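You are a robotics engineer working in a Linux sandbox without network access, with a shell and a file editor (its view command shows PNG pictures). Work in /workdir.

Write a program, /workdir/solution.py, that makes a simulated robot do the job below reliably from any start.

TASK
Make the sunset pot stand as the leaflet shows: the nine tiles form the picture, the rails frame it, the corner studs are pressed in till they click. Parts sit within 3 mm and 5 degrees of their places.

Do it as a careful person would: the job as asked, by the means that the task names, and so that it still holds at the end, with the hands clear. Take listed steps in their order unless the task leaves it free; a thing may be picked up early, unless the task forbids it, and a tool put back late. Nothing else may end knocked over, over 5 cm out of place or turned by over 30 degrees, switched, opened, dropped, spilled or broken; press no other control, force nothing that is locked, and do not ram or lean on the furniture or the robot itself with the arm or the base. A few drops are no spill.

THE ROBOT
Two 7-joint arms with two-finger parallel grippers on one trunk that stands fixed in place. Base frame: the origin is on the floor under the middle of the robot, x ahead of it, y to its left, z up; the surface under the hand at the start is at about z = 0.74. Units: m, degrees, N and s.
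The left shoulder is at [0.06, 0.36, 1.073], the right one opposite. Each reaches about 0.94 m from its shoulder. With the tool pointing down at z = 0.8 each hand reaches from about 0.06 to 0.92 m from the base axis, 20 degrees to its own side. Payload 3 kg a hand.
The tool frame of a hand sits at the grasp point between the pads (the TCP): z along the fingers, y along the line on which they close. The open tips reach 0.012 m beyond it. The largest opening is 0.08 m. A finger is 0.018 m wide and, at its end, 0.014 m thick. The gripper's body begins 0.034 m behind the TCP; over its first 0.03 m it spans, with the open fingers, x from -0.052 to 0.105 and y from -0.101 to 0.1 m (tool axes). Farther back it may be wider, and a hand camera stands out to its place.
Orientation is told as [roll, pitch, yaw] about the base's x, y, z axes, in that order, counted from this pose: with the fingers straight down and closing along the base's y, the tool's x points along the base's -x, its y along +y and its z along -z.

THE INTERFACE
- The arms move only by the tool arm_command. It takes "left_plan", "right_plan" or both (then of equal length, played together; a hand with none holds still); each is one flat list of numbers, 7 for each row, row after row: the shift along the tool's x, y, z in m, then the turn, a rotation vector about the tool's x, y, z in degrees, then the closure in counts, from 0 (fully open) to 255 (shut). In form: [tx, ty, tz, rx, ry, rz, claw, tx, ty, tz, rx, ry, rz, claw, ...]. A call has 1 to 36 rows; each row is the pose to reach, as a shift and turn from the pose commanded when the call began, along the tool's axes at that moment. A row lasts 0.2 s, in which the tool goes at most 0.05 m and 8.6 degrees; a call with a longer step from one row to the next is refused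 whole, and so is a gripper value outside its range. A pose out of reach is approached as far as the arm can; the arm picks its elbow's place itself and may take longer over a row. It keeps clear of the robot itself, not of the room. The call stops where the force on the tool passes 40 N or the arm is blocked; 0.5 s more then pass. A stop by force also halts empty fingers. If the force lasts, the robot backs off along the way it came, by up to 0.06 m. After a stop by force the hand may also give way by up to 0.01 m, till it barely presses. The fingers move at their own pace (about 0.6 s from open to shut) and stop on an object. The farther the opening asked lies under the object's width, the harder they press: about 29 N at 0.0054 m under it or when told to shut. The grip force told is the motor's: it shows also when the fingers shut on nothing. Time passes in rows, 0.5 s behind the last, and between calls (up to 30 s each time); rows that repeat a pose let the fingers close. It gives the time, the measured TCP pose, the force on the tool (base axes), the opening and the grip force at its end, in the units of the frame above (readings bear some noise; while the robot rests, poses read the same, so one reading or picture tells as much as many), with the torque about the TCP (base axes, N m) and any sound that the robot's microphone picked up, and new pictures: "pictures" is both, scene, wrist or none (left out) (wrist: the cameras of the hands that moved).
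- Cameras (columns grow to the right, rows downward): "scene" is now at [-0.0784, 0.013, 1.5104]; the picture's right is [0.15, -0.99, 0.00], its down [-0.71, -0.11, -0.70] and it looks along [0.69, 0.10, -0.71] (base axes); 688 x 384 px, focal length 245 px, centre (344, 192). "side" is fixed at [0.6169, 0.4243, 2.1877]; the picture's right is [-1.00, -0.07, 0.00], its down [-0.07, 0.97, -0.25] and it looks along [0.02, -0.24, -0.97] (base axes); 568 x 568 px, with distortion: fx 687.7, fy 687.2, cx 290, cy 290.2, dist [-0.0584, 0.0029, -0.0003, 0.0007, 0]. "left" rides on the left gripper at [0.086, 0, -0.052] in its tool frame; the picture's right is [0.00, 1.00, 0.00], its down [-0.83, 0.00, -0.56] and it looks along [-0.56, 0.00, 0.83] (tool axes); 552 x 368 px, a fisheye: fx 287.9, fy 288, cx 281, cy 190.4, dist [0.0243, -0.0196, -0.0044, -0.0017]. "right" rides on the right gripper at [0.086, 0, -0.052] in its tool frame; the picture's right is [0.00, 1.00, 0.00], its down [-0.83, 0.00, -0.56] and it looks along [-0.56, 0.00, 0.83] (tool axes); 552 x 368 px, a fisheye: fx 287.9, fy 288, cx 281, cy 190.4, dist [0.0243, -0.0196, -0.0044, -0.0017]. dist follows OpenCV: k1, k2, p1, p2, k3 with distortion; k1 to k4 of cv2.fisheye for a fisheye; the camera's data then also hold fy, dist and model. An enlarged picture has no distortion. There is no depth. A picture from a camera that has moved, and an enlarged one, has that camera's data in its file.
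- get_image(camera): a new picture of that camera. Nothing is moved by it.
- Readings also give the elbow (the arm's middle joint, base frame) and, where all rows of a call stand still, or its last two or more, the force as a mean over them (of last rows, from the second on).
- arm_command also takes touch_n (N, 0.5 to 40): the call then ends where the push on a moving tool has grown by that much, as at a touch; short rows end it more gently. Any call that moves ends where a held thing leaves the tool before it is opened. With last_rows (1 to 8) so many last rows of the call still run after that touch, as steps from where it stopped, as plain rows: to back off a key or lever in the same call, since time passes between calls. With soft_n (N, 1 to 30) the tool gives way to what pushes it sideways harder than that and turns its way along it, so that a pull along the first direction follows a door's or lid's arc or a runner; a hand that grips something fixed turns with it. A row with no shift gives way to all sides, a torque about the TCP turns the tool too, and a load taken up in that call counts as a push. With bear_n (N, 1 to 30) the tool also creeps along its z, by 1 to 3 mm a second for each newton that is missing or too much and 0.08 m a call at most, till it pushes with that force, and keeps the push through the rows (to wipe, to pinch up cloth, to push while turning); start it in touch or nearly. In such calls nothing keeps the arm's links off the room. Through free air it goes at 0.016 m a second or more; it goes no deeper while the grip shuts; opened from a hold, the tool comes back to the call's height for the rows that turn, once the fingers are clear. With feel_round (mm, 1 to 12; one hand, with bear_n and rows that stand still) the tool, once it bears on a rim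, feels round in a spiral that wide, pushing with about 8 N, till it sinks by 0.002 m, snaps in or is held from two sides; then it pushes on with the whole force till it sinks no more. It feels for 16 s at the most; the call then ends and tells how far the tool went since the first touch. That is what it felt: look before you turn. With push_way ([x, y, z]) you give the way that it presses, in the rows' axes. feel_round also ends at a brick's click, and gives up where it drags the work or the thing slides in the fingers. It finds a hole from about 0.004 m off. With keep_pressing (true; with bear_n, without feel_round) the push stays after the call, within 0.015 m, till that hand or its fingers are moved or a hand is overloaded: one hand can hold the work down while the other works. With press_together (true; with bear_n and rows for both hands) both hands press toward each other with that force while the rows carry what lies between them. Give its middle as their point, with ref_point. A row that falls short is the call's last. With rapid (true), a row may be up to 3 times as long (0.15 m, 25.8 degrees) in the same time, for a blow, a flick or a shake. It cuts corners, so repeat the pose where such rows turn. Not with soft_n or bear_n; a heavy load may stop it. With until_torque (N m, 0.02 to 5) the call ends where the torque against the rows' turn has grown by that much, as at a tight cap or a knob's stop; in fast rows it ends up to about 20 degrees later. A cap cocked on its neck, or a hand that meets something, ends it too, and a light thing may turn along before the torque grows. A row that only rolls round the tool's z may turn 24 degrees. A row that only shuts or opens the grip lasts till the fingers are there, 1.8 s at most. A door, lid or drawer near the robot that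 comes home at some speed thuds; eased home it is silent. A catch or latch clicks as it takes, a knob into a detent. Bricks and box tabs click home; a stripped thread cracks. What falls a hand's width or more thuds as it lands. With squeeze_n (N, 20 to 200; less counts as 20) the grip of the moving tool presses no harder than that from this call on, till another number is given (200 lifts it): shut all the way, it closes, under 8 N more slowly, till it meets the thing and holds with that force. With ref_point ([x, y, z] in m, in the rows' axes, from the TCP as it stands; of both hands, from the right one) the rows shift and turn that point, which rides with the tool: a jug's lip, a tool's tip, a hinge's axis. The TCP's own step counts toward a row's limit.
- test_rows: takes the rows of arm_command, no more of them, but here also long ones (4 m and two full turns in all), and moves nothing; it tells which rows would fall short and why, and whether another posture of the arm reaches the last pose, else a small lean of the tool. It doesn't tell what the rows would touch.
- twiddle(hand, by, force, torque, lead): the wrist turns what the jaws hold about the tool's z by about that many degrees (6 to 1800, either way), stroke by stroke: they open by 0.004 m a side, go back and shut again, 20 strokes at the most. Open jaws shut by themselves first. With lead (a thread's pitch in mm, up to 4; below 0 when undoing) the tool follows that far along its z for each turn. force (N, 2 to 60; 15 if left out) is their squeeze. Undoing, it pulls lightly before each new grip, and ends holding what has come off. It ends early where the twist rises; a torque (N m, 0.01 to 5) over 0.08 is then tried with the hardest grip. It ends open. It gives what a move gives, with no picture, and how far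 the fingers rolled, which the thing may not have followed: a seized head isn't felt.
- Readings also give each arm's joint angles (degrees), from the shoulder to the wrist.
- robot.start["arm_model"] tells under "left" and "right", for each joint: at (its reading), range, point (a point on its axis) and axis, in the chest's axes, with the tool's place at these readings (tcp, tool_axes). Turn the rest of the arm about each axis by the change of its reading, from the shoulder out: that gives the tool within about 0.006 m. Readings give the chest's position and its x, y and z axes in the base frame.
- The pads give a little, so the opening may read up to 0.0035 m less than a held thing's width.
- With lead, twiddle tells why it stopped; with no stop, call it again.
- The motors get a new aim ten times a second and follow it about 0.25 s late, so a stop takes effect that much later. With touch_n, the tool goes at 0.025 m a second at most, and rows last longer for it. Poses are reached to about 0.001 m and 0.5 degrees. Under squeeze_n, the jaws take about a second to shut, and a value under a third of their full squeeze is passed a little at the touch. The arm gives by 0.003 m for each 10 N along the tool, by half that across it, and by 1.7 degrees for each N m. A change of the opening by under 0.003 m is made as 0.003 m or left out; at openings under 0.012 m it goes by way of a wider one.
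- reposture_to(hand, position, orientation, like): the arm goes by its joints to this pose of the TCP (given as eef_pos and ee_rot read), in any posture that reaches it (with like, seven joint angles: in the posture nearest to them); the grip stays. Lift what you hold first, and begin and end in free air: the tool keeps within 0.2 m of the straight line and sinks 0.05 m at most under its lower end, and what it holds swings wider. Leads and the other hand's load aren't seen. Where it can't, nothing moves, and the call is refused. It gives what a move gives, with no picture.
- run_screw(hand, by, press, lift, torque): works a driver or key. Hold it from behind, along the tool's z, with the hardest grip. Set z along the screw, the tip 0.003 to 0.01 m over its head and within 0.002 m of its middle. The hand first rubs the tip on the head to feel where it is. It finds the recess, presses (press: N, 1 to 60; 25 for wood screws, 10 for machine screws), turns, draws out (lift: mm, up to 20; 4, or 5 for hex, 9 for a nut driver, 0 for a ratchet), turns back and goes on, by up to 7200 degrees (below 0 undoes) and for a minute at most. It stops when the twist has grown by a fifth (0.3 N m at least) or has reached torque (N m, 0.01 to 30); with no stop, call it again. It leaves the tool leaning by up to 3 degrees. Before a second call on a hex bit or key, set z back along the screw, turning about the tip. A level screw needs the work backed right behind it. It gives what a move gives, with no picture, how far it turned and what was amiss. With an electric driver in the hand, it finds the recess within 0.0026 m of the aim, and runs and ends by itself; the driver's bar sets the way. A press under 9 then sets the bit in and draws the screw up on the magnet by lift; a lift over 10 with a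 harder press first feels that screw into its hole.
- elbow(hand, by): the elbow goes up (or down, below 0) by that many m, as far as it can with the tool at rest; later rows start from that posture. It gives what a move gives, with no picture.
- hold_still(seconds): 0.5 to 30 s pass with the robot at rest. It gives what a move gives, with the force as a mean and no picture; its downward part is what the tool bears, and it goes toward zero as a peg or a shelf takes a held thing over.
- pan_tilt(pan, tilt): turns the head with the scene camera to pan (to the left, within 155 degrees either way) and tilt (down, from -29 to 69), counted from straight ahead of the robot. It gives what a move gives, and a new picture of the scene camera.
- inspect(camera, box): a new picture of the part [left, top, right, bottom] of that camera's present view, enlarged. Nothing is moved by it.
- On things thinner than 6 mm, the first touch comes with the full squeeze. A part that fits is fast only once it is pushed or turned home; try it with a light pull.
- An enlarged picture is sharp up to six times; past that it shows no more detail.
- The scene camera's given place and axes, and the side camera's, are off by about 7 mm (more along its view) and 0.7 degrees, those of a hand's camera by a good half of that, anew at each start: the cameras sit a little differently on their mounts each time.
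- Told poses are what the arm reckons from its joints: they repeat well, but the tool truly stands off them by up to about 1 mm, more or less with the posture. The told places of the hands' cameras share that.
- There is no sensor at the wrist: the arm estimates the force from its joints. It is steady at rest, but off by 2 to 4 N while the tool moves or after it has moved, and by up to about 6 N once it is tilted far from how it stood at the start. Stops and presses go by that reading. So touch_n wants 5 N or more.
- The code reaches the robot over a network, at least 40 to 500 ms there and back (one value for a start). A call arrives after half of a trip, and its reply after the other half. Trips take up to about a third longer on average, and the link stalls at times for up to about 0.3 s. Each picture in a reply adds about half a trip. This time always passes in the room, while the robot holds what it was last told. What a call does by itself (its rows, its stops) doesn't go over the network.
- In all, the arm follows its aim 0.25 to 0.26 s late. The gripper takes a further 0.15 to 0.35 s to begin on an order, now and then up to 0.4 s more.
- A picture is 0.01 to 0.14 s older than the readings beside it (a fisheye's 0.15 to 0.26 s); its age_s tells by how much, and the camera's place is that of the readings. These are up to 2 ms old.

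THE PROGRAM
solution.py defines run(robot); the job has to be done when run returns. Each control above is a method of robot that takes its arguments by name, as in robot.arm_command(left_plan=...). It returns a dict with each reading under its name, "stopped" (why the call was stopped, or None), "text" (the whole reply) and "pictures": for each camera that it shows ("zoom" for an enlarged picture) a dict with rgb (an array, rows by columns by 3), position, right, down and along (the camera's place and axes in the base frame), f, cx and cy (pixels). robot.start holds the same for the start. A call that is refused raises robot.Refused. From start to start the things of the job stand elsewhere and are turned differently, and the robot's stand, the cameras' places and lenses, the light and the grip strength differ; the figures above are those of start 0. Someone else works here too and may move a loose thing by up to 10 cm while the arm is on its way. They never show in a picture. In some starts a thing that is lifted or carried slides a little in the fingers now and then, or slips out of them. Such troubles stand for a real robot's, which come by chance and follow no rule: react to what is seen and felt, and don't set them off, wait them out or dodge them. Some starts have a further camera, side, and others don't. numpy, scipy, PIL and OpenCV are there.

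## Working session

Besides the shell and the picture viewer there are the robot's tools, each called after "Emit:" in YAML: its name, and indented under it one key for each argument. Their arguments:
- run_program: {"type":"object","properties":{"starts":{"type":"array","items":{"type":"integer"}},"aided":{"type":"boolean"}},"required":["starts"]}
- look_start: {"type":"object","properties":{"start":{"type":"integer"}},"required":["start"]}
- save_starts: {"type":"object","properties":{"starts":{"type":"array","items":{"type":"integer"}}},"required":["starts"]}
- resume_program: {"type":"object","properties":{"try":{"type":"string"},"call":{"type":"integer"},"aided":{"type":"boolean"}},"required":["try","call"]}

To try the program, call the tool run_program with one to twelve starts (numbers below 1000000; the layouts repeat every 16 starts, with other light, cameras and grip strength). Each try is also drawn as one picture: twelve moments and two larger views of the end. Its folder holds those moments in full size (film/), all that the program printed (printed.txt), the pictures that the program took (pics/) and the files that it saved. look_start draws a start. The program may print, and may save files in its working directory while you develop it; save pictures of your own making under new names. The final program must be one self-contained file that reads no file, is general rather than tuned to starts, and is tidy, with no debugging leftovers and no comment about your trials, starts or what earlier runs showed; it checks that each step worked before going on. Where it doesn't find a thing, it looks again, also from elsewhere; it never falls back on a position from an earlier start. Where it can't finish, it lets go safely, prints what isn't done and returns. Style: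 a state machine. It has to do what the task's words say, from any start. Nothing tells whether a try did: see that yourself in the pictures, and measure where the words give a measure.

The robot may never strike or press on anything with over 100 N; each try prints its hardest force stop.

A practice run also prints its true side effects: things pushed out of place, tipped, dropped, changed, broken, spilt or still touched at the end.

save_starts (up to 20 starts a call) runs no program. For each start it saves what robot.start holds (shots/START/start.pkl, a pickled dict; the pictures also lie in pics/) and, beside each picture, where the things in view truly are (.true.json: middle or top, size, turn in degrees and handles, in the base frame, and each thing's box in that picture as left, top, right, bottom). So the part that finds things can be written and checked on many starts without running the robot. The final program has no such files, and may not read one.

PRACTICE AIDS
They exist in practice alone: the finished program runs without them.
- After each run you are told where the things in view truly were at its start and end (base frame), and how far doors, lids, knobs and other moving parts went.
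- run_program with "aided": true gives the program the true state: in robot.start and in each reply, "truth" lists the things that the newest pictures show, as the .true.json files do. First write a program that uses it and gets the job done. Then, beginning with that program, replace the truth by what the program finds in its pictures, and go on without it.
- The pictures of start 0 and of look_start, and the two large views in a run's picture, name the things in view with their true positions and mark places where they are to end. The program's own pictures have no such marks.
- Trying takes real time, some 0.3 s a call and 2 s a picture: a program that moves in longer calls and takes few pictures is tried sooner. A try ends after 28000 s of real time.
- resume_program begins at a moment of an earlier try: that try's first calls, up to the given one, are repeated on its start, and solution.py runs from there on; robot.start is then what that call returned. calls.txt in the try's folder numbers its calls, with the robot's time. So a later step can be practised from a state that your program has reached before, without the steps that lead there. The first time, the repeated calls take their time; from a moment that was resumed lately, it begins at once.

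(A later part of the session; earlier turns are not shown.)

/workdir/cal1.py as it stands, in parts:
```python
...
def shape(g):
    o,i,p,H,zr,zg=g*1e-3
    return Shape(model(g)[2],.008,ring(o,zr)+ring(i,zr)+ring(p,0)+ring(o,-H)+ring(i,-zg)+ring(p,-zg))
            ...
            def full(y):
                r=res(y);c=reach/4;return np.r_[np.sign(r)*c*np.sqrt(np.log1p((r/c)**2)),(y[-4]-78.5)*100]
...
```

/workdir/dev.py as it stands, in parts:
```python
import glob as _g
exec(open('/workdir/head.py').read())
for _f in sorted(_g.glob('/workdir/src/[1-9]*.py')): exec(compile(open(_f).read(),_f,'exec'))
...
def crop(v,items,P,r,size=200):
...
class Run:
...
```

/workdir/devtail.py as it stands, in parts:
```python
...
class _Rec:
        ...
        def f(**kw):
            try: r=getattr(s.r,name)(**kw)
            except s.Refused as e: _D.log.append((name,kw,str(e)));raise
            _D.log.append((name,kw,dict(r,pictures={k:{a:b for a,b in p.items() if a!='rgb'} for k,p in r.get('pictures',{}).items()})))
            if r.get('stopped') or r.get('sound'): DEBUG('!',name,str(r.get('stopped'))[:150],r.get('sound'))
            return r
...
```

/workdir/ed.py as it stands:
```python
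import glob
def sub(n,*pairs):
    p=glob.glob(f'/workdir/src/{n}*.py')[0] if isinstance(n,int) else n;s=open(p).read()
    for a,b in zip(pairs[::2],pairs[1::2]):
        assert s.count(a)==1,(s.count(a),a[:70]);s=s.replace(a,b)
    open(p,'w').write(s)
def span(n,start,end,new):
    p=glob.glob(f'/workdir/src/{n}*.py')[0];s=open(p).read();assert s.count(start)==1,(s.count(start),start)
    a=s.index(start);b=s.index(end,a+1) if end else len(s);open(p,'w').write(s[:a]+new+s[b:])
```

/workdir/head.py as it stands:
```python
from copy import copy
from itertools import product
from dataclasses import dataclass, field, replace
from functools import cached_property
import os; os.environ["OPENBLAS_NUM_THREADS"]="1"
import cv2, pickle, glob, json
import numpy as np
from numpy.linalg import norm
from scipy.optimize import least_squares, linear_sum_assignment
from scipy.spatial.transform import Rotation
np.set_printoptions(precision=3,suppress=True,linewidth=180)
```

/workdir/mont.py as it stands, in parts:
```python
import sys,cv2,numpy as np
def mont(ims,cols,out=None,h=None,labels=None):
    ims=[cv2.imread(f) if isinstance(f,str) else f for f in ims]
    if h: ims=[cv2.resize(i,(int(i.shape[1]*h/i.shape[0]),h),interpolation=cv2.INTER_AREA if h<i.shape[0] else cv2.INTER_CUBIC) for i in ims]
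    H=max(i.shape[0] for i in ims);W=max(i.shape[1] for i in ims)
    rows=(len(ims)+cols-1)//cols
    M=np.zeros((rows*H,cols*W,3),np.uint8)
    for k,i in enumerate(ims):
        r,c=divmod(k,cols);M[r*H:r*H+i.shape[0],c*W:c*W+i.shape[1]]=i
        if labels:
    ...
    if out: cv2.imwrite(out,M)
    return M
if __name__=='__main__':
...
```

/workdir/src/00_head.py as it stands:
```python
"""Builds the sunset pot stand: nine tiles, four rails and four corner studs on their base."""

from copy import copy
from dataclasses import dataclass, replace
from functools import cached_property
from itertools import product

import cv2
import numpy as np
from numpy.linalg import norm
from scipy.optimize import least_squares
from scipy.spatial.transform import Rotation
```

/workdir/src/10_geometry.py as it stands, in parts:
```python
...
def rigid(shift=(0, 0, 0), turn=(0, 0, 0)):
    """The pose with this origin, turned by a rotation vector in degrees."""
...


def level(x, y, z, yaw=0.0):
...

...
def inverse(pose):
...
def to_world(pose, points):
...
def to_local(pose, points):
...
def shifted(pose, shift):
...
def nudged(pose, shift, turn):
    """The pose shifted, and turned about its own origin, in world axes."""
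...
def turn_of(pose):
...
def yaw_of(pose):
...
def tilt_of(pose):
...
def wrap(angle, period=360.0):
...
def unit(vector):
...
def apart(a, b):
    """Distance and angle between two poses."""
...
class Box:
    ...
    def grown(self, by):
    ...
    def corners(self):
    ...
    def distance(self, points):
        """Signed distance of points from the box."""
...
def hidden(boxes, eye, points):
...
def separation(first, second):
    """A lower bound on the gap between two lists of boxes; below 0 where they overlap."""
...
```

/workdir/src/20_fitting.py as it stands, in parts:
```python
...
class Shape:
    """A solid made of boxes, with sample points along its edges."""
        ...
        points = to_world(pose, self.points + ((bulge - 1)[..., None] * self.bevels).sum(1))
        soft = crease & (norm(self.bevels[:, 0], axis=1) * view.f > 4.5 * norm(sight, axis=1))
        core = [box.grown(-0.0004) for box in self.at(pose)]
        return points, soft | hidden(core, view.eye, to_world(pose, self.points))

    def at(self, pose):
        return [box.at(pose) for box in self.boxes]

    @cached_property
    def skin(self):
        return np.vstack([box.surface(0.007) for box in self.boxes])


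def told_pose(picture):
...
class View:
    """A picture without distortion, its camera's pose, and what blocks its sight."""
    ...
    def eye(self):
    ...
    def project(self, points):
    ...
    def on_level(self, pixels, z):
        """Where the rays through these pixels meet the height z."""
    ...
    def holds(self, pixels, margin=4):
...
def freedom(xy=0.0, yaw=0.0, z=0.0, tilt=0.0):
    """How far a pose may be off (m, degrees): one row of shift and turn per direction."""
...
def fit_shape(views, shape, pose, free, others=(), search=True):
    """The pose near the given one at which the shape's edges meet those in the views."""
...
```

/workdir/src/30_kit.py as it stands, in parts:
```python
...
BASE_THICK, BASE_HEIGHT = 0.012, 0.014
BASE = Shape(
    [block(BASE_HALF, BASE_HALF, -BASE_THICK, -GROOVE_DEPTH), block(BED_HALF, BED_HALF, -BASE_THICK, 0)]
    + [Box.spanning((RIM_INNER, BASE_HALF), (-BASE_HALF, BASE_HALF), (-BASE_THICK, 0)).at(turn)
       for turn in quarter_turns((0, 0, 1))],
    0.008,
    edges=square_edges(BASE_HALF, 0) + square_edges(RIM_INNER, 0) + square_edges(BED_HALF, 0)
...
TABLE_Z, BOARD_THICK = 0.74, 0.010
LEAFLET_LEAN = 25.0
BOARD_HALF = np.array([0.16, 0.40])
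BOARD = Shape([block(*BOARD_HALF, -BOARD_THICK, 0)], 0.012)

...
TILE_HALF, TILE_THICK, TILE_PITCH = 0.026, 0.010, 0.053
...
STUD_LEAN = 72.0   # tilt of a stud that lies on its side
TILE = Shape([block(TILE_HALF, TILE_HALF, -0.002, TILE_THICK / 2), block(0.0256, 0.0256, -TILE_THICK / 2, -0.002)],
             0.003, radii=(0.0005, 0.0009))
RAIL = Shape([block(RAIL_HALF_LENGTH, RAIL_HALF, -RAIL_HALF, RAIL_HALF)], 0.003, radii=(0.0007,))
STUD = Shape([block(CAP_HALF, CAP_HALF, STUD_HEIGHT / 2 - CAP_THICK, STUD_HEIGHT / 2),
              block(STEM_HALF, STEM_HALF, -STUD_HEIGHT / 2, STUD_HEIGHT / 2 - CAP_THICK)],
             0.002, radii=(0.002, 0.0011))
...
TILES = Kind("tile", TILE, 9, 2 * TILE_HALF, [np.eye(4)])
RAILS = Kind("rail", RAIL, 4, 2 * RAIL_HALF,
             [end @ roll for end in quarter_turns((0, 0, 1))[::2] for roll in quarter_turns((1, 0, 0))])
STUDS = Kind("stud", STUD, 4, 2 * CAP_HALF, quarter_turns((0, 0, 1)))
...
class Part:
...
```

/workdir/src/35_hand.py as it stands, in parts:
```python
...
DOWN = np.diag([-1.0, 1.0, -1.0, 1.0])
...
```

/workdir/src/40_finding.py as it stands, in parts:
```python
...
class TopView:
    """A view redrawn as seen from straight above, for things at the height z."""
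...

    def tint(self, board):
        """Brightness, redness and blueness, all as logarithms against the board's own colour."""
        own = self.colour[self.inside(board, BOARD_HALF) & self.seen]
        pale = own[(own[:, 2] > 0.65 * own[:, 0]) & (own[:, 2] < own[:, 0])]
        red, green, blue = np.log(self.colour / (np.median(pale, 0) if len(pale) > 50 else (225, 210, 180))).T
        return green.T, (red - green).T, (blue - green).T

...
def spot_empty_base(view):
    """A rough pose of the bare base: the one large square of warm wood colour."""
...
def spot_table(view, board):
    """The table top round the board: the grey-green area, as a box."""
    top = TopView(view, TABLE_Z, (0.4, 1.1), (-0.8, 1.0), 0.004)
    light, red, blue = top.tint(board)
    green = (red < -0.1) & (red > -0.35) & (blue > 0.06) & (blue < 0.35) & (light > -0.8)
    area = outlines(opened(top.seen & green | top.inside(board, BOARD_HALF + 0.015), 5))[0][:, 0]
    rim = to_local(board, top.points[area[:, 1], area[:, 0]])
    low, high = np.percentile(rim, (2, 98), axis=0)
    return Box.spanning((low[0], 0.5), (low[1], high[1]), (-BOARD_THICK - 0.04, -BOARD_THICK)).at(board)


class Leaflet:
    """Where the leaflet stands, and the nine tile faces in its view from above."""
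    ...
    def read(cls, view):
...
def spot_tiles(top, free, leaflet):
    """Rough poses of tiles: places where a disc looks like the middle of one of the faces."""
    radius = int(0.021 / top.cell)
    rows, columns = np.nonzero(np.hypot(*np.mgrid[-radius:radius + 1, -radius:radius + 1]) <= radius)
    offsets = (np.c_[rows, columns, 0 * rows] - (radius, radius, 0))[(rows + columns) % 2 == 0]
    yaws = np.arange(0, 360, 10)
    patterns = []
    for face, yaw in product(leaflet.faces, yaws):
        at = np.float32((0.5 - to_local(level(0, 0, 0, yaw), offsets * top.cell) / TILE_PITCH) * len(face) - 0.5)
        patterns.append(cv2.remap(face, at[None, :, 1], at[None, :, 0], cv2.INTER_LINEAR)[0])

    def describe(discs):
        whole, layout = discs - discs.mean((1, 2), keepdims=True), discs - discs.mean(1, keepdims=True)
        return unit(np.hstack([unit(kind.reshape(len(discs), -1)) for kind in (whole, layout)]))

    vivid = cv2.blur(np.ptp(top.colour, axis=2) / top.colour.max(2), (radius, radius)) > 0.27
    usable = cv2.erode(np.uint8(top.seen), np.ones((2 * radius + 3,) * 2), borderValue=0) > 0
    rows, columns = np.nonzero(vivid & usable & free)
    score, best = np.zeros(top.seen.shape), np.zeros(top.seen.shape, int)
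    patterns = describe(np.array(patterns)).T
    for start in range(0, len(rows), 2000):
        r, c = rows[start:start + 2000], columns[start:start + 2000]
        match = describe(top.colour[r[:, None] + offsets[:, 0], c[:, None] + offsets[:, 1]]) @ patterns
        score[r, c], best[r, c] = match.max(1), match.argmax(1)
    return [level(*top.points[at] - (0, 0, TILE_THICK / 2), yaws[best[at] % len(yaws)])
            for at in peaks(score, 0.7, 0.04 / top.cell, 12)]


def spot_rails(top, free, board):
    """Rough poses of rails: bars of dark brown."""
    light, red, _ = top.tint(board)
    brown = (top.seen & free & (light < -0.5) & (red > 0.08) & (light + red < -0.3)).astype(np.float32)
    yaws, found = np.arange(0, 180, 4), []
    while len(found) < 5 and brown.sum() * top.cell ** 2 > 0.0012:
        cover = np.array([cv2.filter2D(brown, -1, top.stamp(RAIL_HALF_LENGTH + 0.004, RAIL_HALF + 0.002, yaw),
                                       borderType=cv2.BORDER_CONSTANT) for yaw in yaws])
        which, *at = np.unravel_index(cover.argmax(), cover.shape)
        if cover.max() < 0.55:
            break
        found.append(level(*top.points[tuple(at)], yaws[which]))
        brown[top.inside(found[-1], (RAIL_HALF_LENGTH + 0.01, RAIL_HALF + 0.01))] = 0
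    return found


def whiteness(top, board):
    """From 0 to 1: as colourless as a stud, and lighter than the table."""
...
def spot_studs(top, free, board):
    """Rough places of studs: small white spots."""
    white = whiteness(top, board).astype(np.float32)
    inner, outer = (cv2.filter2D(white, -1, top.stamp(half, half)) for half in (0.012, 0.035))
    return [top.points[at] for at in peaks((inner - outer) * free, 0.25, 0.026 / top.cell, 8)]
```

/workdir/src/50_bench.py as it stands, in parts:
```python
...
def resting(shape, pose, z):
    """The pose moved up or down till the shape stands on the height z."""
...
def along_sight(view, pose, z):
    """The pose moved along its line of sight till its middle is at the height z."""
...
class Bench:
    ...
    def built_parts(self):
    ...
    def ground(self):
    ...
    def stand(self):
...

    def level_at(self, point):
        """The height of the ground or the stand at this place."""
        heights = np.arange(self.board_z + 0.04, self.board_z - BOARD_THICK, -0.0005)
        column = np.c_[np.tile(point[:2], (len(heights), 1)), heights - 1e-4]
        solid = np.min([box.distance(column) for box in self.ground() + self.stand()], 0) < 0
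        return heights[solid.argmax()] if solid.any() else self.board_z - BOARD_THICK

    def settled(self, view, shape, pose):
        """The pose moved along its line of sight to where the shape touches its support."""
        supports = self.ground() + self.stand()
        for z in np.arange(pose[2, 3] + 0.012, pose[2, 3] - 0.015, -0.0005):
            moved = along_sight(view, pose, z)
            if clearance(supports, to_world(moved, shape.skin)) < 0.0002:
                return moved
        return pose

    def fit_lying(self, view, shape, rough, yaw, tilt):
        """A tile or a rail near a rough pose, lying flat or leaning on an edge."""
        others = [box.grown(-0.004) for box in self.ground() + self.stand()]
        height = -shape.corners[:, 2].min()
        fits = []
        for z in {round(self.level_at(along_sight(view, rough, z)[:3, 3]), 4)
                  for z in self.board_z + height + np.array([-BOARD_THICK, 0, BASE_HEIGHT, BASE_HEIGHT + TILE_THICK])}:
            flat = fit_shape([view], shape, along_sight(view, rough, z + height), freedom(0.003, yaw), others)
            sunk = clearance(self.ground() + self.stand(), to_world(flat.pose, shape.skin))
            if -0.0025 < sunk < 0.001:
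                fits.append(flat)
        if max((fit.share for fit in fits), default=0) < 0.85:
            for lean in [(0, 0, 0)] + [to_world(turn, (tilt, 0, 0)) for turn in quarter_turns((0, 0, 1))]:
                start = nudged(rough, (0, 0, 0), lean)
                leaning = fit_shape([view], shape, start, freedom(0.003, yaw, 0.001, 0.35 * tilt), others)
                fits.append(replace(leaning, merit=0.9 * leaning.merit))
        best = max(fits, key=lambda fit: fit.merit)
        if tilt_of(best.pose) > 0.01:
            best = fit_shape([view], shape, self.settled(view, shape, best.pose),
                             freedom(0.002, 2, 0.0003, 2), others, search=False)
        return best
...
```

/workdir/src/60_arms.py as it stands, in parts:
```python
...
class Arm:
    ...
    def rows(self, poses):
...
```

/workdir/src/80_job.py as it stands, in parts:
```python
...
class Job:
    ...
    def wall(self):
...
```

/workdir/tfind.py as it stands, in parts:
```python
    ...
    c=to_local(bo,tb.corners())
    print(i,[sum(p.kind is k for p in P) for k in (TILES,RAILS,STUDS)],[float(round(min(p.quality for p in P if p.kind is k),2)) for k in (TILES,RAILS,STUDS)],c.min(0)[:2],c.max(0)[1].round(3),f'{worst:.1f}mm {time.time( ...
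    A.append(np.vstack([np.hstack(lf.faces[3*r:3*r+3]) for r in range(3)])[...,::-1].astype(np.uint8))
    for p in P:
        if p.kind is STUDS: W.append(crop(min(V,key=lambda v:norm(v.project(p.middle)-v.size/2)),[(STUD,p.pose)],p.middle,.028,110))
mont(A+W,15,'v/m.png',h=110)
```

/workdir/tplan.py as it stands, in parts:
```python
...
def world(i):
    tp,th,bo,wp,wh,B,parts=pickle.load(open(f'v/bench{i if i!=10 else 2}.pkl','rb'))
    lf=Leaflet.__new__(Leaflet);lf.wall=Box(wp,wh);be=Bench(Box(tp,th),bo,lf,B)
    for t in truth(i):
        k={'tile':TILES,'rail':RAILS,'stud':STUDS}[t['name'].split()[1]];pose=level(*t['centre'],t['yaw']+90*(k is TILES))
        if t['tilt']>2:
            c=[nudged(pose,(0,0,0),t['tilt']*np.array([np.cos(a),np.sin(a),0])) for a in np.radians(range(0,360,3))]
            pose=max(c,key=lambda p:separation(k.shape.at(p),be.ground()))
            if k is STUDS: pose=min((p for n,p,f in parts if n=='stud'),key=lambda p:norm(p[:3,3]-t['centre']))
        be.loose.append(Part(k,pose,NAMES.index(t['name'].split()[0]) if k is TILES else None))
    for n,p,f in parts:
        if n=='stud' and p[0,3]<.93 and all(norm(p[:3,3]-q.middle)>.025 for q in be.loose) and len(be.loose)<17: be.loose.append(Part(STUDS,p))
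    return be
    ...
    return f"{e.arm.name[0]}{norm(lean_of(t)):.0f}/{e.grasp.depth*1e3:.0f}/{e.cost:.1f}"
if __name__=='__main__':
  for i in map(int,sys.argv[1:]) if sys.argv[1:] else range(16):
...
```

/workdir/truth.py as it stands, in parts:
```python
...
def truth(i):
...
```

```bash
cd /workdir; cat > t2.py <<'EOF'
from dev import *
r=Run('009*')
def P(s,h): return rigid(s[h+'_eef_pos'],Rotation.from_euler('xyz',s[h+'_ee_rot'],degrees=True).as_rotvec(degrees=True))@DOWN
h='left';C=P(r.start,h);prev=C.copy();rows=[];q0=np.array(r.start[h+'_joint angles'])
for k,(n,kw,s) in enumerate(r.log[:350]):
    if h+'_plan' in kw:
        x=kw[h+'_plan'][-7:];st=rigid(x[:3],x[3:6]);M=P(s,h)
        want=(prev@st)[:3,3]-prev[:3,3];got=M[:3,3]-prev[:3,3];q=np.array(s[h+'_joint angles'])
        rows.append((k,want*1e3,(got-want)*1e3,turn_of(prev@st@inverse(prev)),turn_of(M@inverse(prev@st)),q-q0));prev=M;q0=q
np.set_printoptions(precision=2)
for x in rows:
    if 322<x[0]<338 or 240<x[0]<256: print(*x)
E=np.array([x[2] for x in rows]);W=np.array([norm(x[1]) for x in rows]);m=W>.01;E=E[m];W=W[m]
print(E.std(0),E[W<2].std(0),[np.corrcoef(E[1:,i],E[:-1,i])[0,1].round(2) for i in range(3)])
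EOF
python3 t2.py
```

```text
241 [ 0.65 -0.36 -0.81] [ 0.65 -0.44  0.71] [0.  0.  0.1] [ 0.   0.  -0.1] [ 0.2  0.4  0.  -0.9  0.   0.4 -0.1]
243 [  0.69   0.05 -47.28] [-0.09  0.15 -0.52] [ 0.32 -0.82  0.89] [-0.29  0.37  0.01] [ 1.   4.7 -1.5 -1.7 -0.5 -3.4  0.9]
244 [  0.09  -0.15 -24.48] [-0.09 -0.35  0.18] [ 0.29 -0.37 -0.01] [ 0.24 -0.13  0.01] [ 1.1  3.1 -0.9 -2.5 -0.5 -0.8  0. ]
245 [0. 0. 0.] [0. 0. 0.] [0. 0. 0.] [0. 0. 0.] [0. 0. 0. 0. 0. 0. 0.]
246 [ 0.09  0.35 34.82] [0.51 0.35 0.28] [-0.24  0.13 -0.01] [ 0.19 -0.04  0.01] [-0.8 -4.3  0.4  2.9  0.6  1.6  0.2]
248 [ 40.99 375.55   2.27] [-1.79  0.35 -2.07] [-0.68  0.46 59.29] [-0.22 -0.06  0.11] [-30.7 -30.8  -7.9  55.4   9.8 -26.4  31.4]
250 [ 1.39  0.62 -5.47] [-0.29 -0.72  0.17] [ 0.25  1.55 -0.35] [0.15 0.05 0.34] [ 0.1  1.3  0.  -1.7  0.3  2.  -0.3]
251 [  0.3   -2.28 -12.67] [-0.1   0.18  0.07] [-0.15 -0.05 -0.34] [-0.35  0.05 -0.15] [ 0.1  1.6  0.  -0.5 -0.1 -1.2 -0.5]
252 [ 0.1  -0.18 -0.07] [0.   0.18 0.07] [ 0.35 -0.05  0.15] [ 0.15  0.05 -0.16] [ 0.4  0.  -0.4 -0.2 -0.4  0.3  0.4]
253 [-0.   -0.18 -2.77] [ 0.1   0.28 -0.33] [-0.15 -0.05  0.16] [ 0.15  0.05 -0.16] [ 0.1  0.4 -0.1 -0.1  0.  -0.2  0.1]
254 [-0.1  -0.28  0.33] [ 0.2  -0.32  0.47] [-0.15 -0.05  0.16] [-0.15 -0.15  0.25] [-0.1 -0.2  0.1  0.3  0.1 -0.5  0.2]
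255 [-0.2   0.32 -0.47] [ 0.   -0.12 -0.83] [ 0.15  0.15 -0.25] [-0.15 -0.15  0.25] [ 0.1  0.2 -0.1  0.   0.  -0.1  0.1]
323 [ 92.58 256.2    3.09] [ 1.22 -0.3  -0.89] [ 0.07  4.95 -1.29] [-0.1  -0.15 -0.12] [-24.7  -7.7   2.1  14.5   2.3  -2.2 -21.3]
325 [-0.65  1.38 -7.44] [-0.25  0.22  0.34] [0.43 0.08 0.55] [ 0.07 -0.18  0.05] [ 0.3  0.4 -0.5  0.1 -0.3 -0.5  0.8]
326 [ -2.75  -0.23 -12.84] [-0.05 -0.37  0.14] [-0.07  0.18 -0.05] [ 0.07  0.42 -0.05] [ 0.2  1.2 -0.2 -0.3  0.  -0.3  0. ]
327 [ 0.05  0.37 -0.14] [ 0.55  0.13 -0.56] [-0.07 -0.42  0.05] [-0.43 -0.08  0.05] [-0.3 -0.3  0.1  0.8  0.  -1.2  0. ]
328 [-0.55 -0.13  0.56] [-0.75 -0.17  0.44] [ 0.43  0.08 -0.05] [ 0.17 -0.08 -0.05] [ 0.3 -0.2 -0.2  0.2 -0.3  0.3  0.3]
329 [ 0.75  0.17 -0.44] [ 0.25 -0.07  0.14] [-0.17  0.08  0.05] [ 0.17 -0.08 -0.05] [ 0.   0.2 -0.1 -0.4  0.1  0.1 -0.1]
330 [-0.25  0.07 -3.24] [0.45 0.03 0.24] [-0.17  0.08  0.05] [ 0.17 -0.08 -0.05] [ 0.1  0.3  0.  -0.2 -0.1 -0.1  0. ]
331 [-0.45 -0.03 -0.24] [-0.15  0.83  0.04] [-0.17  0.08  0.05] [-0.23  0.22 -0.05] [-0.3  0.   0.2  0.1  0.3  0.  -0.3]
332 [ 0.15 -0.83 -0.04] [-0.45 -0.37 -0.16] [ 0.23 -0.22  0.05] [-0.23  0.22 -0.05] [ 0.1  0.1  0.  -0.1  0.   0.1  0.1]
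333 [0.45 0.37 0.16] [-0.15 -0.07 -0.26] [ 0.23 -0.22  0.05] [ 0.37 -0.28 -0.05] [ 0.3 -0.2 -0.4  0.3 -0.5 -0.4  0.4]
334 [0.15 0.07 0.26] [-0.05 -0.07  0.34] [-0.37  0.28  0.05] [-0.23  0.22  0.05] [-0.3  0.2  0.3 -0.4  0.6  0.4 -0.4]
335 [ 0.05  0.07 -0.34] [-0.05  0.03  0.34] [ 0.23 -0.22 -0.05] [-0.13 -0.28  0.05] [ 0.  -0.3 -0.1  0.7 -0.3 -0.8  0.3]
336 [0. 0. 0.] [-0.1  0.  -0.2] [0. 0. 0.] [0. 0. 0.] [0. 0. 0. 0. 0. 0. 0.]
337 [ 0. -0. 20.] [ 0.5  0.3 -0.4] [0. 0. 0.] [0. 0. 0.] [-0.4 -2.1  0.4  0.8  0.5  1.3 -0.2]
[0.52 0.44 0.54] [0.43 0.48 0.37] [np.float64(-0.22), np.float64(-0.31), np.float64(-0.23)]
```

```bash
cd /workdir && python3 - <<'EOF'
from ed import *
sub(0,'import least_squares','import least_squares, linprog') if False else None
sub('/workdir/src/00_head.py','import least_squares','import least_squares, linprog')
sub('/workdir/head.py','import least_squares,','import least_squares, linprog,')
span(50,'    def level_at(self',None,'''    def heights(self, points):
        """The height of the table, the board or the stand under these points."""
        heights = np.full(len(points), self.board_z - BOARD_THICK)
        for box in BOARD.at(self.board) + self.stand():
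            over = (abs(to_local(box.pose, points)[:, :2]) < box.half[:2]).all(1)
            heights[over] = np.maximum(heights[over], box.pose[2, 3] + box.half[2])
        return heights

    def at_rest(self, shape, pose):
        """How a tile or a rail lies if it is laid down here: flat, or leaning on an edge."""
        flat = level(*pose[:3, 3], yaw_of(pose))
        half = shape.corners.max(0)
        underside = to_world(flat, list(product(*(np.linspace(-h, h, int(h / 0.0015)) for h in half[:2]), [0])))
        levers = np.c_[underside[:, :2] - flat[:2, 3], np.ones(len(underside))]
        *slope, z = linprog((0, 0, 1), -levers, -self.heights(underside), bounds=(None, None)).x
        up = unit(np.array([-slope[0], -slope[1], 1]))
        lean = unit(np.cross((0, 0, 1), up)) * np.degrees(np.arccos(min(up[2], 1)))
        return nudged(flat, (0, 0, z + half[2] * up[2] - flat[2, 3]), lean)

    def ways_to_lie(self, view, shape, rough):
        """The poses at rest that would appear about where the rough pose does."""
        ways = []
        for rise, off in product((0, -0.008, 0.014), ((0, 0), (0.005, 0), (-0.005, 0), (0, 0.005), (0, -0.005))):
            start = shifted(along_sight(view, rough, rough[2, 3] + rise), (*off, 0))
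            pose = self.at_rest(shape, start)
            seen = along_sight(view, rough, pose[2, 3])
            if apart(pose, seen)[0] < 0.009:
                pose[:3, 3] = seen[:3, 3]
                if not any(np.all(np.less(apart(pose, other), (0.004, 4))) for other in ways):
                    ways.append(pose)
        return ways

    def fit_lying(self, view, shape, rough, yaw):
        """Fits of a tile or a rail near a rough pose: lying as it should, or else leaning on something unknown."""
        others = [box.grown(-0.003) for box in self.ground() + self.stand()]
        fits = [fit_shape([view], shape, pose, freedom(0.003, yaw, 0, 1.5 * (tilt_of(pose) > 1)), others)
                for pose in self.ways_to_lie(view, shape, rough)]
        if max((fit.share for fit in fits), default=0) < 0.6:
            fits.append(fit_shape([view], shape, rough, freedom(0.003, yaw, 0.002, yaw), others))
        return fits

    def tile_near(self, view, rough):
        found = []
        for fit in self.fit_lying(view, TILE, rough, 8):
            likeness = self.leaflet.likeness(view, fit.pose)
            second, first = np.sort(likeness.ravel())[-2:]
            face, turns = np.unravel_index(likeness.argmax(), likeness.shape)
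            if fit.share > 0.5 and first > 0.55 and first - second > 0.04:
                found.append(Part(TILES, fit.pose @ level(0, 0, 0, 90 * turns), int(face), first + fit.merit))
        return best_of(found)

    def rail_near(self, view, rough):
        return best_of(Part(RAILS, fit.pose, quality=fit.merit)
                       for fit in self.fit_lying(view, RAIL, rough, 2.5) if fit.share > 0.55)

    def stud_near(self, view, top, spot):
        """The stud at a white spot: on its stem, on its side or on its cap."""
        white = whiteness(top, self.board) * (norm(top.points - spot, axis=2) < 0.03)
        others = [box.grown(-0.002) for box in self.ground() + self.stand()]
        around = 0.008 * np.array([(1, 1, 0), (1, -1, 0), (-1, 1, 0), (-1, -1, 0)])

        def overlap(pose):
            outline = np.zeros(white.shape, np.uint8)
            for box in STUD.at(pose):
                cells = (view.on_level(view.project(box.grown(-0.001).corners()), spot[2]) - top.points[0, 0]) / top.cell
                cv2.fillConvexPoly(outline, cv2.convexHull(np.int32(np.rint(cells[:, 1::-1]))), 1)
            return (outline * white).sum() / max(np.maximum(outline * top.seen, white).sum(), 1)

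        def attempts(tilt, yaws, spread, doubt):
            for yaw, z in product(yaws, self.board_z + np.array([0, -BOARD_THICK, BASE_HEIGHT + TILE_THICK])):
                pose = level(*spot, yaw) @ rigid(turn=(0, tilt, 0))
                pose = along_sight(view, pose, resting(STUD, pose, z)[2, 3])
                if (abs(self.heights(pose[:3, 3] + around) - z) < 0.003).any():
                    fit = fit_shape([view], STUD, pose, freedom(0.004, spread), others)
                    sunk = separation(STUD.at(fit.pose), others) < -0.001
                    borne = self.heights(fit.pose[:3, 3] + around / 4).max() > z - 0.003
                    quality = (fit.share + fit.merit + overlap(fit.pose)) / 2 - doubt - 0.15 * (sunk or not borne)
                    yield Part(STUDS, fit.pose, quality=quality)

        found = list(attempts(0, (0, 30, 60), 10, 0))
        if max((part.quality for part in found), default=0) < 1.05:
            found += [*attempts(STUD_LEAN, range(0, 360, 30), 10, 0.06), *attempts(180, (0, 30, 60), 10, 0.12)]
        return best_of(part for part in found if part.quality > 0.6)

    def find_parts(self, views, kinds):
        """The loose parts that these views show whole, the best sighting of each."""
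        found = []
        low, high = self.table.corners().min(0), self.table.corners().max(0)
        for view in views:
            top = TopView(view, self.board_z + TILE_THICK, (low[0] - 0.04, min(high[0], 1.05)),
                          (low[1] - 0.04, min(high[1] + 0.04, 0.8)), 0.002)
            flat = top.points.reshape(-1, 3)
            known = [self.leaflet.wall.grown(0.012)] + [box for part in self.built_parts() for box in part.boxes]
            free = (self.table.distance(top.points) < 0.03) & ~hidden(known, view.eye, flat).reshape(top.seen.shape)
            for kind in kinds:
                if kind is TILES:
                    parts = [self.tile_near(view, rough) for rough in spot_tiles(top, free, self.leaflet)]
                elif kind is RAILS:
                    parts = [self.rail_near(view, rough) for rough in spot_rails(top, free, self.board)]
                else:
                    parts = [self.stud_near(view, top, spot) for spot in spot_studs(top, free, self.board)]
                for part in filter(None, parts):
                    free &= ~top.inside(part.pose, kind.shape.corners.max(0)[:2] + 0.003)
                    if view.holds(view.project(to_world(part.pose, kind.shape.corners))).all():
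                        found.append(part)
        return distinct(found)


def best_of(parts):
    return max(parts, key=lambda part: part.quality, default=None)


def distinct(parts):
    """One sighting for each part, and no more parts than the kit has."""
    kept = []
    for part in sorted(parts, key=lambda part: -part.quality):
        peers = [other for other in kept if other.kind is part.kind]
        twice = part.kind is TILES and any(other.face == part.face for other in peers)
        inside = separation(part.boxes, [box for other in peers for box in other.boxes]) < -0.004
        if not twice and not inside and len(peers) < part.kind.count:
            kept.append(part)
    return kept
''')
sub(40,'''    white = whiteness(top, board).astype(np.float32)
''','''    white = np.float32(whiteness(top, board) * free)
''')
EOF
cat > tf2.sh <<'EOF'
python3 tfind.py 0 1 2 35 20 21 22 23 > v/a.txt 2>&1 & python3 tfind.py 24 25 27 28 29 30 31 B > v/b.txt 2>&1; wait; cat v/a.txt v/b.txt; python3 mont.py v/m.png 1 0 v/mA.png v/mB.png
EOF
sed -i "s#mont(A+W,15,'v/m.png',h=110)#mont(W,16,'v/mB.png' if 'B' in sys.argv else 'v/mA.png',h=90,labels=LB)#; s/^A=\[\];/LB=[];A=[];/; s/if p.kind is STUDS: W.append/if p.kind is STUDS: LB.append(f'{i} {p.quality:.2f}');W.append/; s/,c.min(0)\[:2\],c.max(0)\[1\].round(3)//" tfind.py; bash tf2.sh
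```

```text
0 [9, 4, 4] [1.59, 0.71, 0.93] 1.2mm 14s []
1 [8, 4, 3] [1.47, 0.7, 1.05] 0.8mm 14s ['cloud tile[0.776, 0.581] e117 y110 t-9', 'wave tile[0.906, 0.399] e5 y3 t8', 'frame rail[0.795, -0.062] e52 y0 t0', 'corner stud[0.552, -0.1] e110 y-39 t-72']
2 [9, 4, 4] [1.57, 0.68, 0.86] 1.0mm 15s ['sail tile[0.912, 0.276] e5 y-0 t-0']
35 [9, 4, 4] [1.55, 0.7, 0.93] 1.1mm 15s []
20 [9, 4, 4] [1.65, 0.68, 0.92] 1.4mm 15s ['gull tile[0.911, 0.467] e5 y1 t-0']
21 [9, 4, 4] [1.58, 0.78, 0.97] 0.6mm 14s []
22 [9, 4, 4] [1.6, 0.7, 0.99] 0.3mm 15s []
23 [9, 4, 4] [1.47, 0.71, 0.94] 0.9mm 12s ['shore tile[0.814, 0.518] e4 y9 t-4', 'frame rail[0.795, -0.06] e104 y0 t0']
24 [8, 4, 4] [1.6, 0.63, 0.94] 1.7mm 14s ['cloud tile[0.933, 0.423] e7 y1 t0', 'wave tile[0.573, 0.355] e88 y86 t-16']
25 [9, 4, 4] [1.62, 0.68, 0.92] 1.7mm 13s []
27 [9, 4, 4] [1.53, 0.62, 0.92] 1.0mm 15s []
28 [9, 4, 4] [1.57, 0.57, 0.83] 2.5mm 14s []
29 [9, 4, 4] [1.66, 0.69, 0.99] 1.1mm 14s []
30 [9, 4, 4] [1.55, 0.66, 0.94] 1.7mm 16s ['frame rail[0.772, -0.175] e45 y2 t0']
31 [9, 4, 4] [1.62, 0.73, 0.96] 2.2mm 15s []
```

View /workdir/v/m.png

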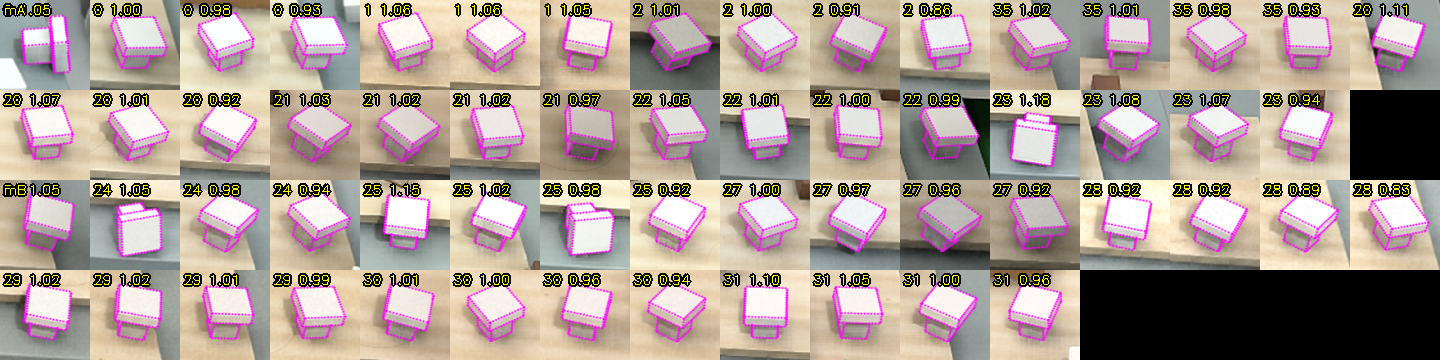

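```bash
cd /workdir && cat > t3.py <<'EOF'
from dev import *
ims=[]
for i,k,P in((1,1,(.79,0,.758)),(23,1,(.79,0,.758)),(30,1,(.79,-.1,.758)),(24,0,(.573,.355,.755)),(1,0,(.776,.581,.755)),(23,0,(.814,.518,.755)),(1,0,(.906,.399,.755))):
    L=pickle.load(open(glob.glob(f'runs/00[67]_start{i}')[0]+'/log.pkl','rb'))
    v=View(L[5]['pic']);f=fit_shape([v],BASE,spot_empty_base(v),freedom(.005,1,.008,.7));B=level(.79,round(f.pose[1,3]/.05)*.05,.764);X=inverse(v.told)@B@inverse(f.pose)@v.told
    v=View(L[1+k]['pic'],X);tp,th,bo,wp,wh,B,parts=pickle.load(open(f'v/bench{i%16}.pkl','rb'))
    ims.append(crop(v,[(globals()[n.upper()],p) for n,p,f in parts],P,.15 if k else .06,300))
mont(ims,4,'v/m.png')
EOF
python3 t3.py
```

```text
(no output)
```

View /workdir/v/m.png

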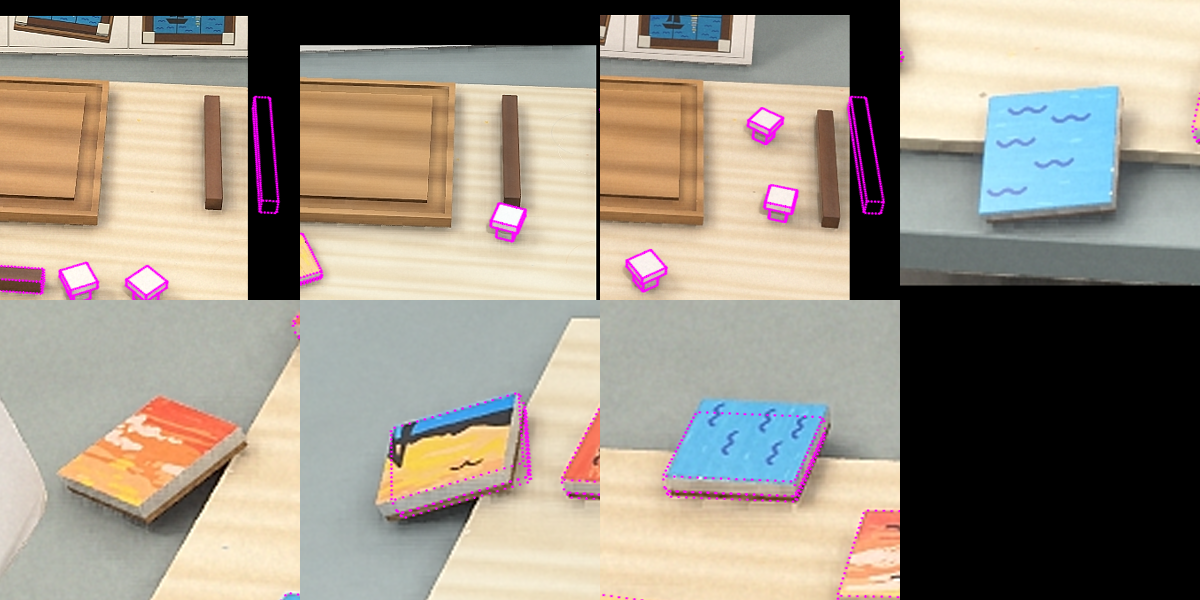

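```bash
cd /workdir && cat > t4.py <<'EOF'
from dev import *
def setup(i):
    L=pickle.load(open(glob.glob(f'runs/00[67]_start{i}')[0]+'/log.pkl','rb'))
    v=View(L[5]['pic']);f=fit_shape([v],BASE,spot_empty_base(v),freedom(.005,1,.008,.7));B=level(.79,round(f.pose[1,3]/.05)*.05,.764);X=inverse(v.told)@B@inverse(f.pose)@v.told
    bo=shifted(B,(-.05,0,-.014));return Bench(spot_table(View(L[0]['pic'],X),bo),bo,Leaflet.read(View(L[4]['pic'],X)),B),[View(l['pic'],X) for l in L[1:4]]
if __name__=='__main__':
  for i in (23,30):
    be,V=setup(i)
    for v in V[1:]:
        top=TopView(v,.76,(.48,1.05),(-.5,.8),.002)
        for r in spot_rails(top,be.table.distance(top.points)<.03,be.board): print(i,r[:3,3],round(yaw_of(r)),[(round(f.pose[2,3],3),round(f.share,2),round(f.merit,2),f.count) for f in be.fit_lying(v,RAIL,r,2.5)].__repr__().replace('np.float64','').replace('np.float32',''))
  for i,P in((24,(.573,.355,.755)),(1,(.776,.581,.755)),(23,(.814,.518,.755)),(1,(.906,.399,.755))):
    be,V=setup(i);v=V[0];top=TopView(v,.76,(.48,1.05),(-.5,.8),.002)
    for r in spot_tiles(top,top.seen,be.leaflet):
        if norm(r[:3,3]-P)<.04: print(i,r[:3,3]-P,wrap(yaw_of(r)-[t['yaw'] for t in truth(i) if norm(np.subtract(t['centre'],P))<.01][0],90),[(round(tilt_of(f.pose)),round(float(f.share),2)) for f in be.fit_lying(v,TILE,r,8)])
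EOF
python3 t4.py
```

```text
23 [ 0.796 -0.06   0.76 ] 0 [((0.758), (0.83), (0.7), 189)]
23 [0.708 0.098 0.76 ] 88 [((0.772), (0.74), (0.54), 188), ((0.771), (0.76), (0.57), 187), ((0.77), (0.67), (0.54), 187)]
23 [0.686 0.118 0.76 ] 88 [((0.768), (0.6), (0.43), 243), ((0.765), (0.61), (0.43), 187)]
23 [0.808 0.19  0.76 ] 0 [((0.77), (0.91), (0.71), 243), ((0.77), (0.58), (0.4), 186), ((0.77), (0.62), (0.42), 186)]
23 [ 0.794 -0.216  0.76 ] 0 [((0.758), (0.97), (0.79), 188)]
23 [ 0.792 -0.164  0.76 ] 0 [((0.758), (0.98), (0.75), 188)]
23 [ 0.796 -0.06   0.76 ] 0 [((0.758), (0.73), (0.63), 189)]
23 [ 0.668 -0.268  0.76 ] 176 [((0.758), (0.97), (0.78), 186)]
30 [ 0.768 -0.174  0.76 ] 0 [((0.758), (0.82), (0.6), 188)]
30 [0.708 0.036 0.76 ] 88 [((0.772), (0.72), (0.51), 182), ((0.772), (0.65), (0.51), 188)]
30 [0.682 0.068 0.76 ] 88 [((0.765), (0.64), (0.45), 243), ((0.763), (0.61), (0.4), 188)]
30 [0.97 0.07 0.76] 80 [((0.748), 0.0, 0.0, 0), ((0.758), (0.38), (0.3), 141)]
30 [0.786 0.138 0.76 ] 0 [((0.768), (0.33), (0.27), 188), ((0.772), (0.37), (0.29), 188), ((0.77), (0.55), (0.3), 186), ((0.761), (0.89), (0.66), 141)]
30 [ 0.796 -0.214  0.76 ] 0 [((0.758), (0.96), (0.75), 188)]
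30 [ 0.812 -0.272  0.76 ] 176 [((0.758), (0.96), (0.73), 188)]
30 [ 0.768 -0.174  0.76 ] 0 [((0.758), (0.78), (0.58), 188)]
30 [ 0.78  -0.342  0.76 ] 156 [((0.758), (0.95), (0.71), 190)]
24 [-0.007  0.015  0.   ] -9.0 [(16, 0.36), (22, 0.27)]
1 [-0.024  0.001  0.   ] 9.0 [(8, 0.5), (0, 0.57), (9, 0.36), (9, 0.62)]
23 [-0.004 -0.006  0.   ] 17.00000000000003 [(8, 0.68)]
1 [0.    0.001 0.   ] 1.0 [(14, 0.74), (8, 0.82)]
```

```bash
cd /workdir && cat > t5.py <<'EOF'
from t4 import *
for i in (0,1,2,35,20,21,22,23,24,25,27,28,29,30,31):
    be,V=setup(i);out=[]
    for a,b,ax in(((.16,-.38,0),(.16,.38,0),0),((-.16,-.38,0),(-.16,.38,0),0),((-.15,.4,0),(.15,.4,0),1),((-.15,-.4,0),(.15,-.4,0),1)):
        E=[(np.array(a),np.array(b))]
        if a[0]==-.16:E+=[(np.array(a)-(0,0,.01),np.array(b)-(0,0,.01))]
        sh=Shape([Box(rigid((0,0,-5)),(.01,)*3)],.005,edges=E)
        f=fit_shape(V,sh,be.board,np.eye(6)[ax:ax+1]*.004,be.stand());out.append((f.pose-be.board)[ax,3]*1e3)
    print(i,np.round(out,1),end=' | ')
print([t for t in truth(1) if 'wave' in t['name']])
EOF
python3 t5.py; grep -o "wave tile middle[^;]*" runs/006_start1/printed.txt | head
```

```text
0 [ 9.5 -0.1 -1.   0.8] | 1 [ 9.4 -0.2  0.1 -0. ] | 2 [ 9.4 -0.1 -0.8  1.1] | 35 [ 9.3 -0.1 -0.9  0.7] | 20 [ 9.4 -0.2 -0.2  0.2] | 21 [ 9.4 -0.1 -0.5  0.4] | 22 [ 9.4 -0.2 -0.3  0.3] | 23 [ 9.4 -0.2 -0.   0.2] | 24 [ 9.4 -0.2 -0.6  0.9] | 25 [ 9.3 -0.2 -0.5  0.4] | 27 [ 9.5 -0.1 -0.9  1. ] | 28 [ 9.5 -0.2 -0.5  0.8] | 29 [ 9.4 -0.3  0.1  0.1] | 30 [ 9.4 -0.1 -1.1  1. ] | 31 [ 9.4 -0.2  0.1 -0.2] | [{'name': 'wave tile', 'centre': [0.906, 0.399, 0.755], 'size': [0.052, 0.052, 0.01], 'yaw': -1.0, 'tilt': 0, 'foot_top_z': [0.75, 0.76], 'box': [149, 286, 182, 318]}]
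```

```bash
cd /workdir && sed -i 's/(-.05,0,-.014)/(-.045,0,-.014)/' tfind.py t4.py && python3 - <<'EOF'
from ed import *
sub(30,'[0.16, 0.40]','[0.165, 0.40]','-BOARD_THICK, 0)], 0.012)','-BOARD_THICK, 0)], 0.012, radii=(0.001,))','    0.008,\n    edges','    0.005,\n    edges')
sub(40,'light, red, _ = top.tint(board)','light, red, blue = top.tint(board)',
 'brown = (top.seen & free & (light < -0.5) & (red > 0.08) & (light + red < -0.3)).astype(np.float32)',
 'brown = np.float32(top.seen & free & (light < -0.5) & (red > 0.08) & (light + red < -0.3) & (blue > -0.19))',
 '''    vivid = cv2.blur(np.ptp(top.colour, axis=2) / top.colour.max(2), (radius, radius)) > 0.27
''','''    vivid = cv2.blur(top.saturation, (radius, radius)) > 0.27
''',
'''    def tint(self, board):''','''    @cached_property
    def saturation(self):
        return np.ptp(self.colour, axis=2) / self.colour.max(2)

    def tint(self, board):''',
'''def spot_rails(''','''def centred_on_paint(top, pose):
    """The pose moved to the middle of the strongly coloured patch that it lies in."""
    painted = top.points[top.seen & ((top.saturation > 0.36) | (top.colour.max(2) < 70))]
    for _ in range(5):
        patch = painted[norm(painted - pose[:3, 3], axis=1) < 0.04]
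        if len(patch):
            pose = shifted(pose, (patch.mean(0) - pose[:3, 3]) * (1, 1, 0))
    return pose


def spot_rails(''')
span(50,'    def fit_lying(self','    def rail_near','''    def settled(self, view, shape, pose):
        """The pose moved along its line of sight till the shape touches what it lies on."""
        supports = [self.table] + BOARD.at(self.board) + self.stand()
        moves = (along_sight(view, pose, pose[2, 3] + rise) for rise in np.arange(0.006, -0.007, -0.0005))
        return next((moved for moved in moves if separation(shape.at(moved), supports) < 0), pose)

    def fit_lying(self, view, shape, rough, yaw):
        """Fits of a tile or a rail near a rough pose: lying as it should, or else leaning on something unknown."""
        others = [box.grown(-0.003) for box in self.ground() + self.stand()]
        fits = [fit_shape([view], shape, pose, freedom(0.003, yaw, 0, 1.5 * (tilt_of(pose) > 1)), others)
                for pose in self.ways_to_lie(view, shape, rough)]
        if max((fit.share for fit in fits), default=0) < 0.6:
            fits.append(fit_shape([view], shape, rough, freedom(0.003, yaw, 0.002, yaw), others))
        return [replace(fit, pose=self.settled(view, shape, fit.pose)) if tilt_of(fit.pose) > 1 else fit for fit in fits]

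    def tile_near(self, view, top, rough):
        found, centred = [], centred_on_paint(top, rough)
        for start in (rough, centred, centred @ level(0, 0, 0, 25), centred @ level(0, 0, 0, -25)):
            for fit in self.fit_lying(view, TILE, start, 8):
                likeness = self.leaflet.likeness(view, fit.pose)
                second, first = np.sort(likeness.ravel())[-2:]
                face, turns = np.unravel_index(likeness.argmax(), likeness.shape)
                if fit.share > 0.5 and first > 0.55 and first - second > 0.04:
                    found.append(Part(TILES, fit.pose @ level(0, 0, 0, 90 * turns), int(face), first + fit.merit))
            if found and best_of(found).quality > 1.6:
                break
        return best_of(found)

''')
sub(50,'self.tile_near(view, rough)','self.tile_near(view, top, rough)','default=0) < 1.05:','default=0) < 0.97:')
EOF
bash tf2.sh; sed -i 's/i if i!=10 else 2/i if i!=10 else 0/' tplan.py; (python3 tplan.py 0 1 2 3 4 5 6 7 > v/a.txt 2>&1 &  python3 tplan.py 8 9 10 11 12 13 14 15 > v/b.txt 2>&1; wait); cat v/a.txt v/b.txt | sed 's/clr:[lr]0[^ ]* //g'
```

```text
0 [9, 4, 4] [1.59, 0.71, 0.93] 1.1mm 18s []
1 [9, 4, 3] [1.59, 0.69, 1.05] 1.2mm 18s ['corner stud[0.552, -0.1] e110 y-39 t-72']
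2 [9, 4, 4] [1.58, 0.69, 0.86] 0.9mm 20s []
35 [9, 4, 4] [1.56, 0.7, 0.92] 0.7mm 18s []
20 [9, 4, 4] [1.65, 0.69, 0.91] 0.8mm 17s []
21 [9, 4, 4] [1.58, 0.78, 0.97] 0.5mm 19s []
22 [9, 4, 4] [1.6, 0.7, 0.99] 0.4mm 17s []
23 [9, 4, 4] [1.59, 0.7, 0.95] 1.0mm 15s []
24 [9, 4, 4] [1.53, 0.62, 0.94] 1.2mm 19s []
25 [9, 4, 4] [1.62, 0.68, 0.92] 1.3mm 16s []
27 [9, 4, 4] [1.53, 0.64, 0.92] 1.0mm 19s []
28 [9, 4, 4] [1.57, 0.57, 0.81] 0.6mm 20s []
29 [9, 4, 4] [1.66, 0.69, 0.99] 0.7mm 18s []
30 [9, 4, 4] [1.55, 0.6, 0.95] 1.8mm 17s []
31 [9, 4, 4] [1.62, 0.73, 0.96] 1.0mm 18s []
0 10s t:l24/8/1.5>l0/8/0.1 s:r48/13/1.8>r0/8/0.6
1 25s t:l24/8/3.5>l0/4/2.1 t:l12/4/3.4 r:r0/13/1.9>l0/4/1.8
2 6s t:FAIL[(array([0.912, 0.276, 0.754]), 16)]
3 21s t:l12/4/3.3 t:l39/6/8.3>l0/4/2.1 r:r0/13/2.8>l0/4/2.8 s:r36/13/3.9>r0/8/0.6
4 10s t:FAIL[(array([0.911, 0.467, 0.755]), 16)] r:r0/13/1.9>l0/4/1.9
5 14s t:l39/6/7.2>l0/8/0.2 t:l19/4/3.9
6 16s clr:r12/13/0.4 r:r0/13/2.8>l0/4/2.8
7 13s t:FAIL[(array([0.937, 0.438, 0.751]), 10)] r:r0/13/2.4>l0/4/2.0 r:r0/13/3.2>l0/4/3.0
8 11s clr:l48/13/2.0 t:l25/6/6.6>l12/8/0.4 t:FAIL[(array([0.927, 0.339, 0.752]), 12)] r:r0/13/2.8>l0/4/2.8
9 14s clr:l5/8/0.3 t:l0/4/3.5 t:FAIL[(array([0.931, 0.371, 0.751]), 10)] r:r0/13/4.0>l0/4/2.4 s:l48/13/2.1>r0/8/0.6
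10 13s clr:r15/8/0.1 t:l24/8/4.9>l12/4/3.1 r:r0/13/2.8>l0/4/2.8
11 22s t:r12/4/4.9>r0/4/2.1 r:FAIL[(array([ 0.928, -0.287,  0.748]), 90)]
12 29s t:l12/8/2.8>l0/4/2.4 t:l40/6/9.5>l0/4/2.2 r:r0/13/2.8>l0/4/2.8
13 12s r:r0/13/2.1>l0/4/1.8
14 9s r:r0/13/3.9>l0/4/2.4
15 14s t:FAIL[(array([0.932, 0.428, 0.751]), 10)] t:l24/8/1.4>l0/8/0.1 r:r12/13/2.1>l0/4/1.8
```

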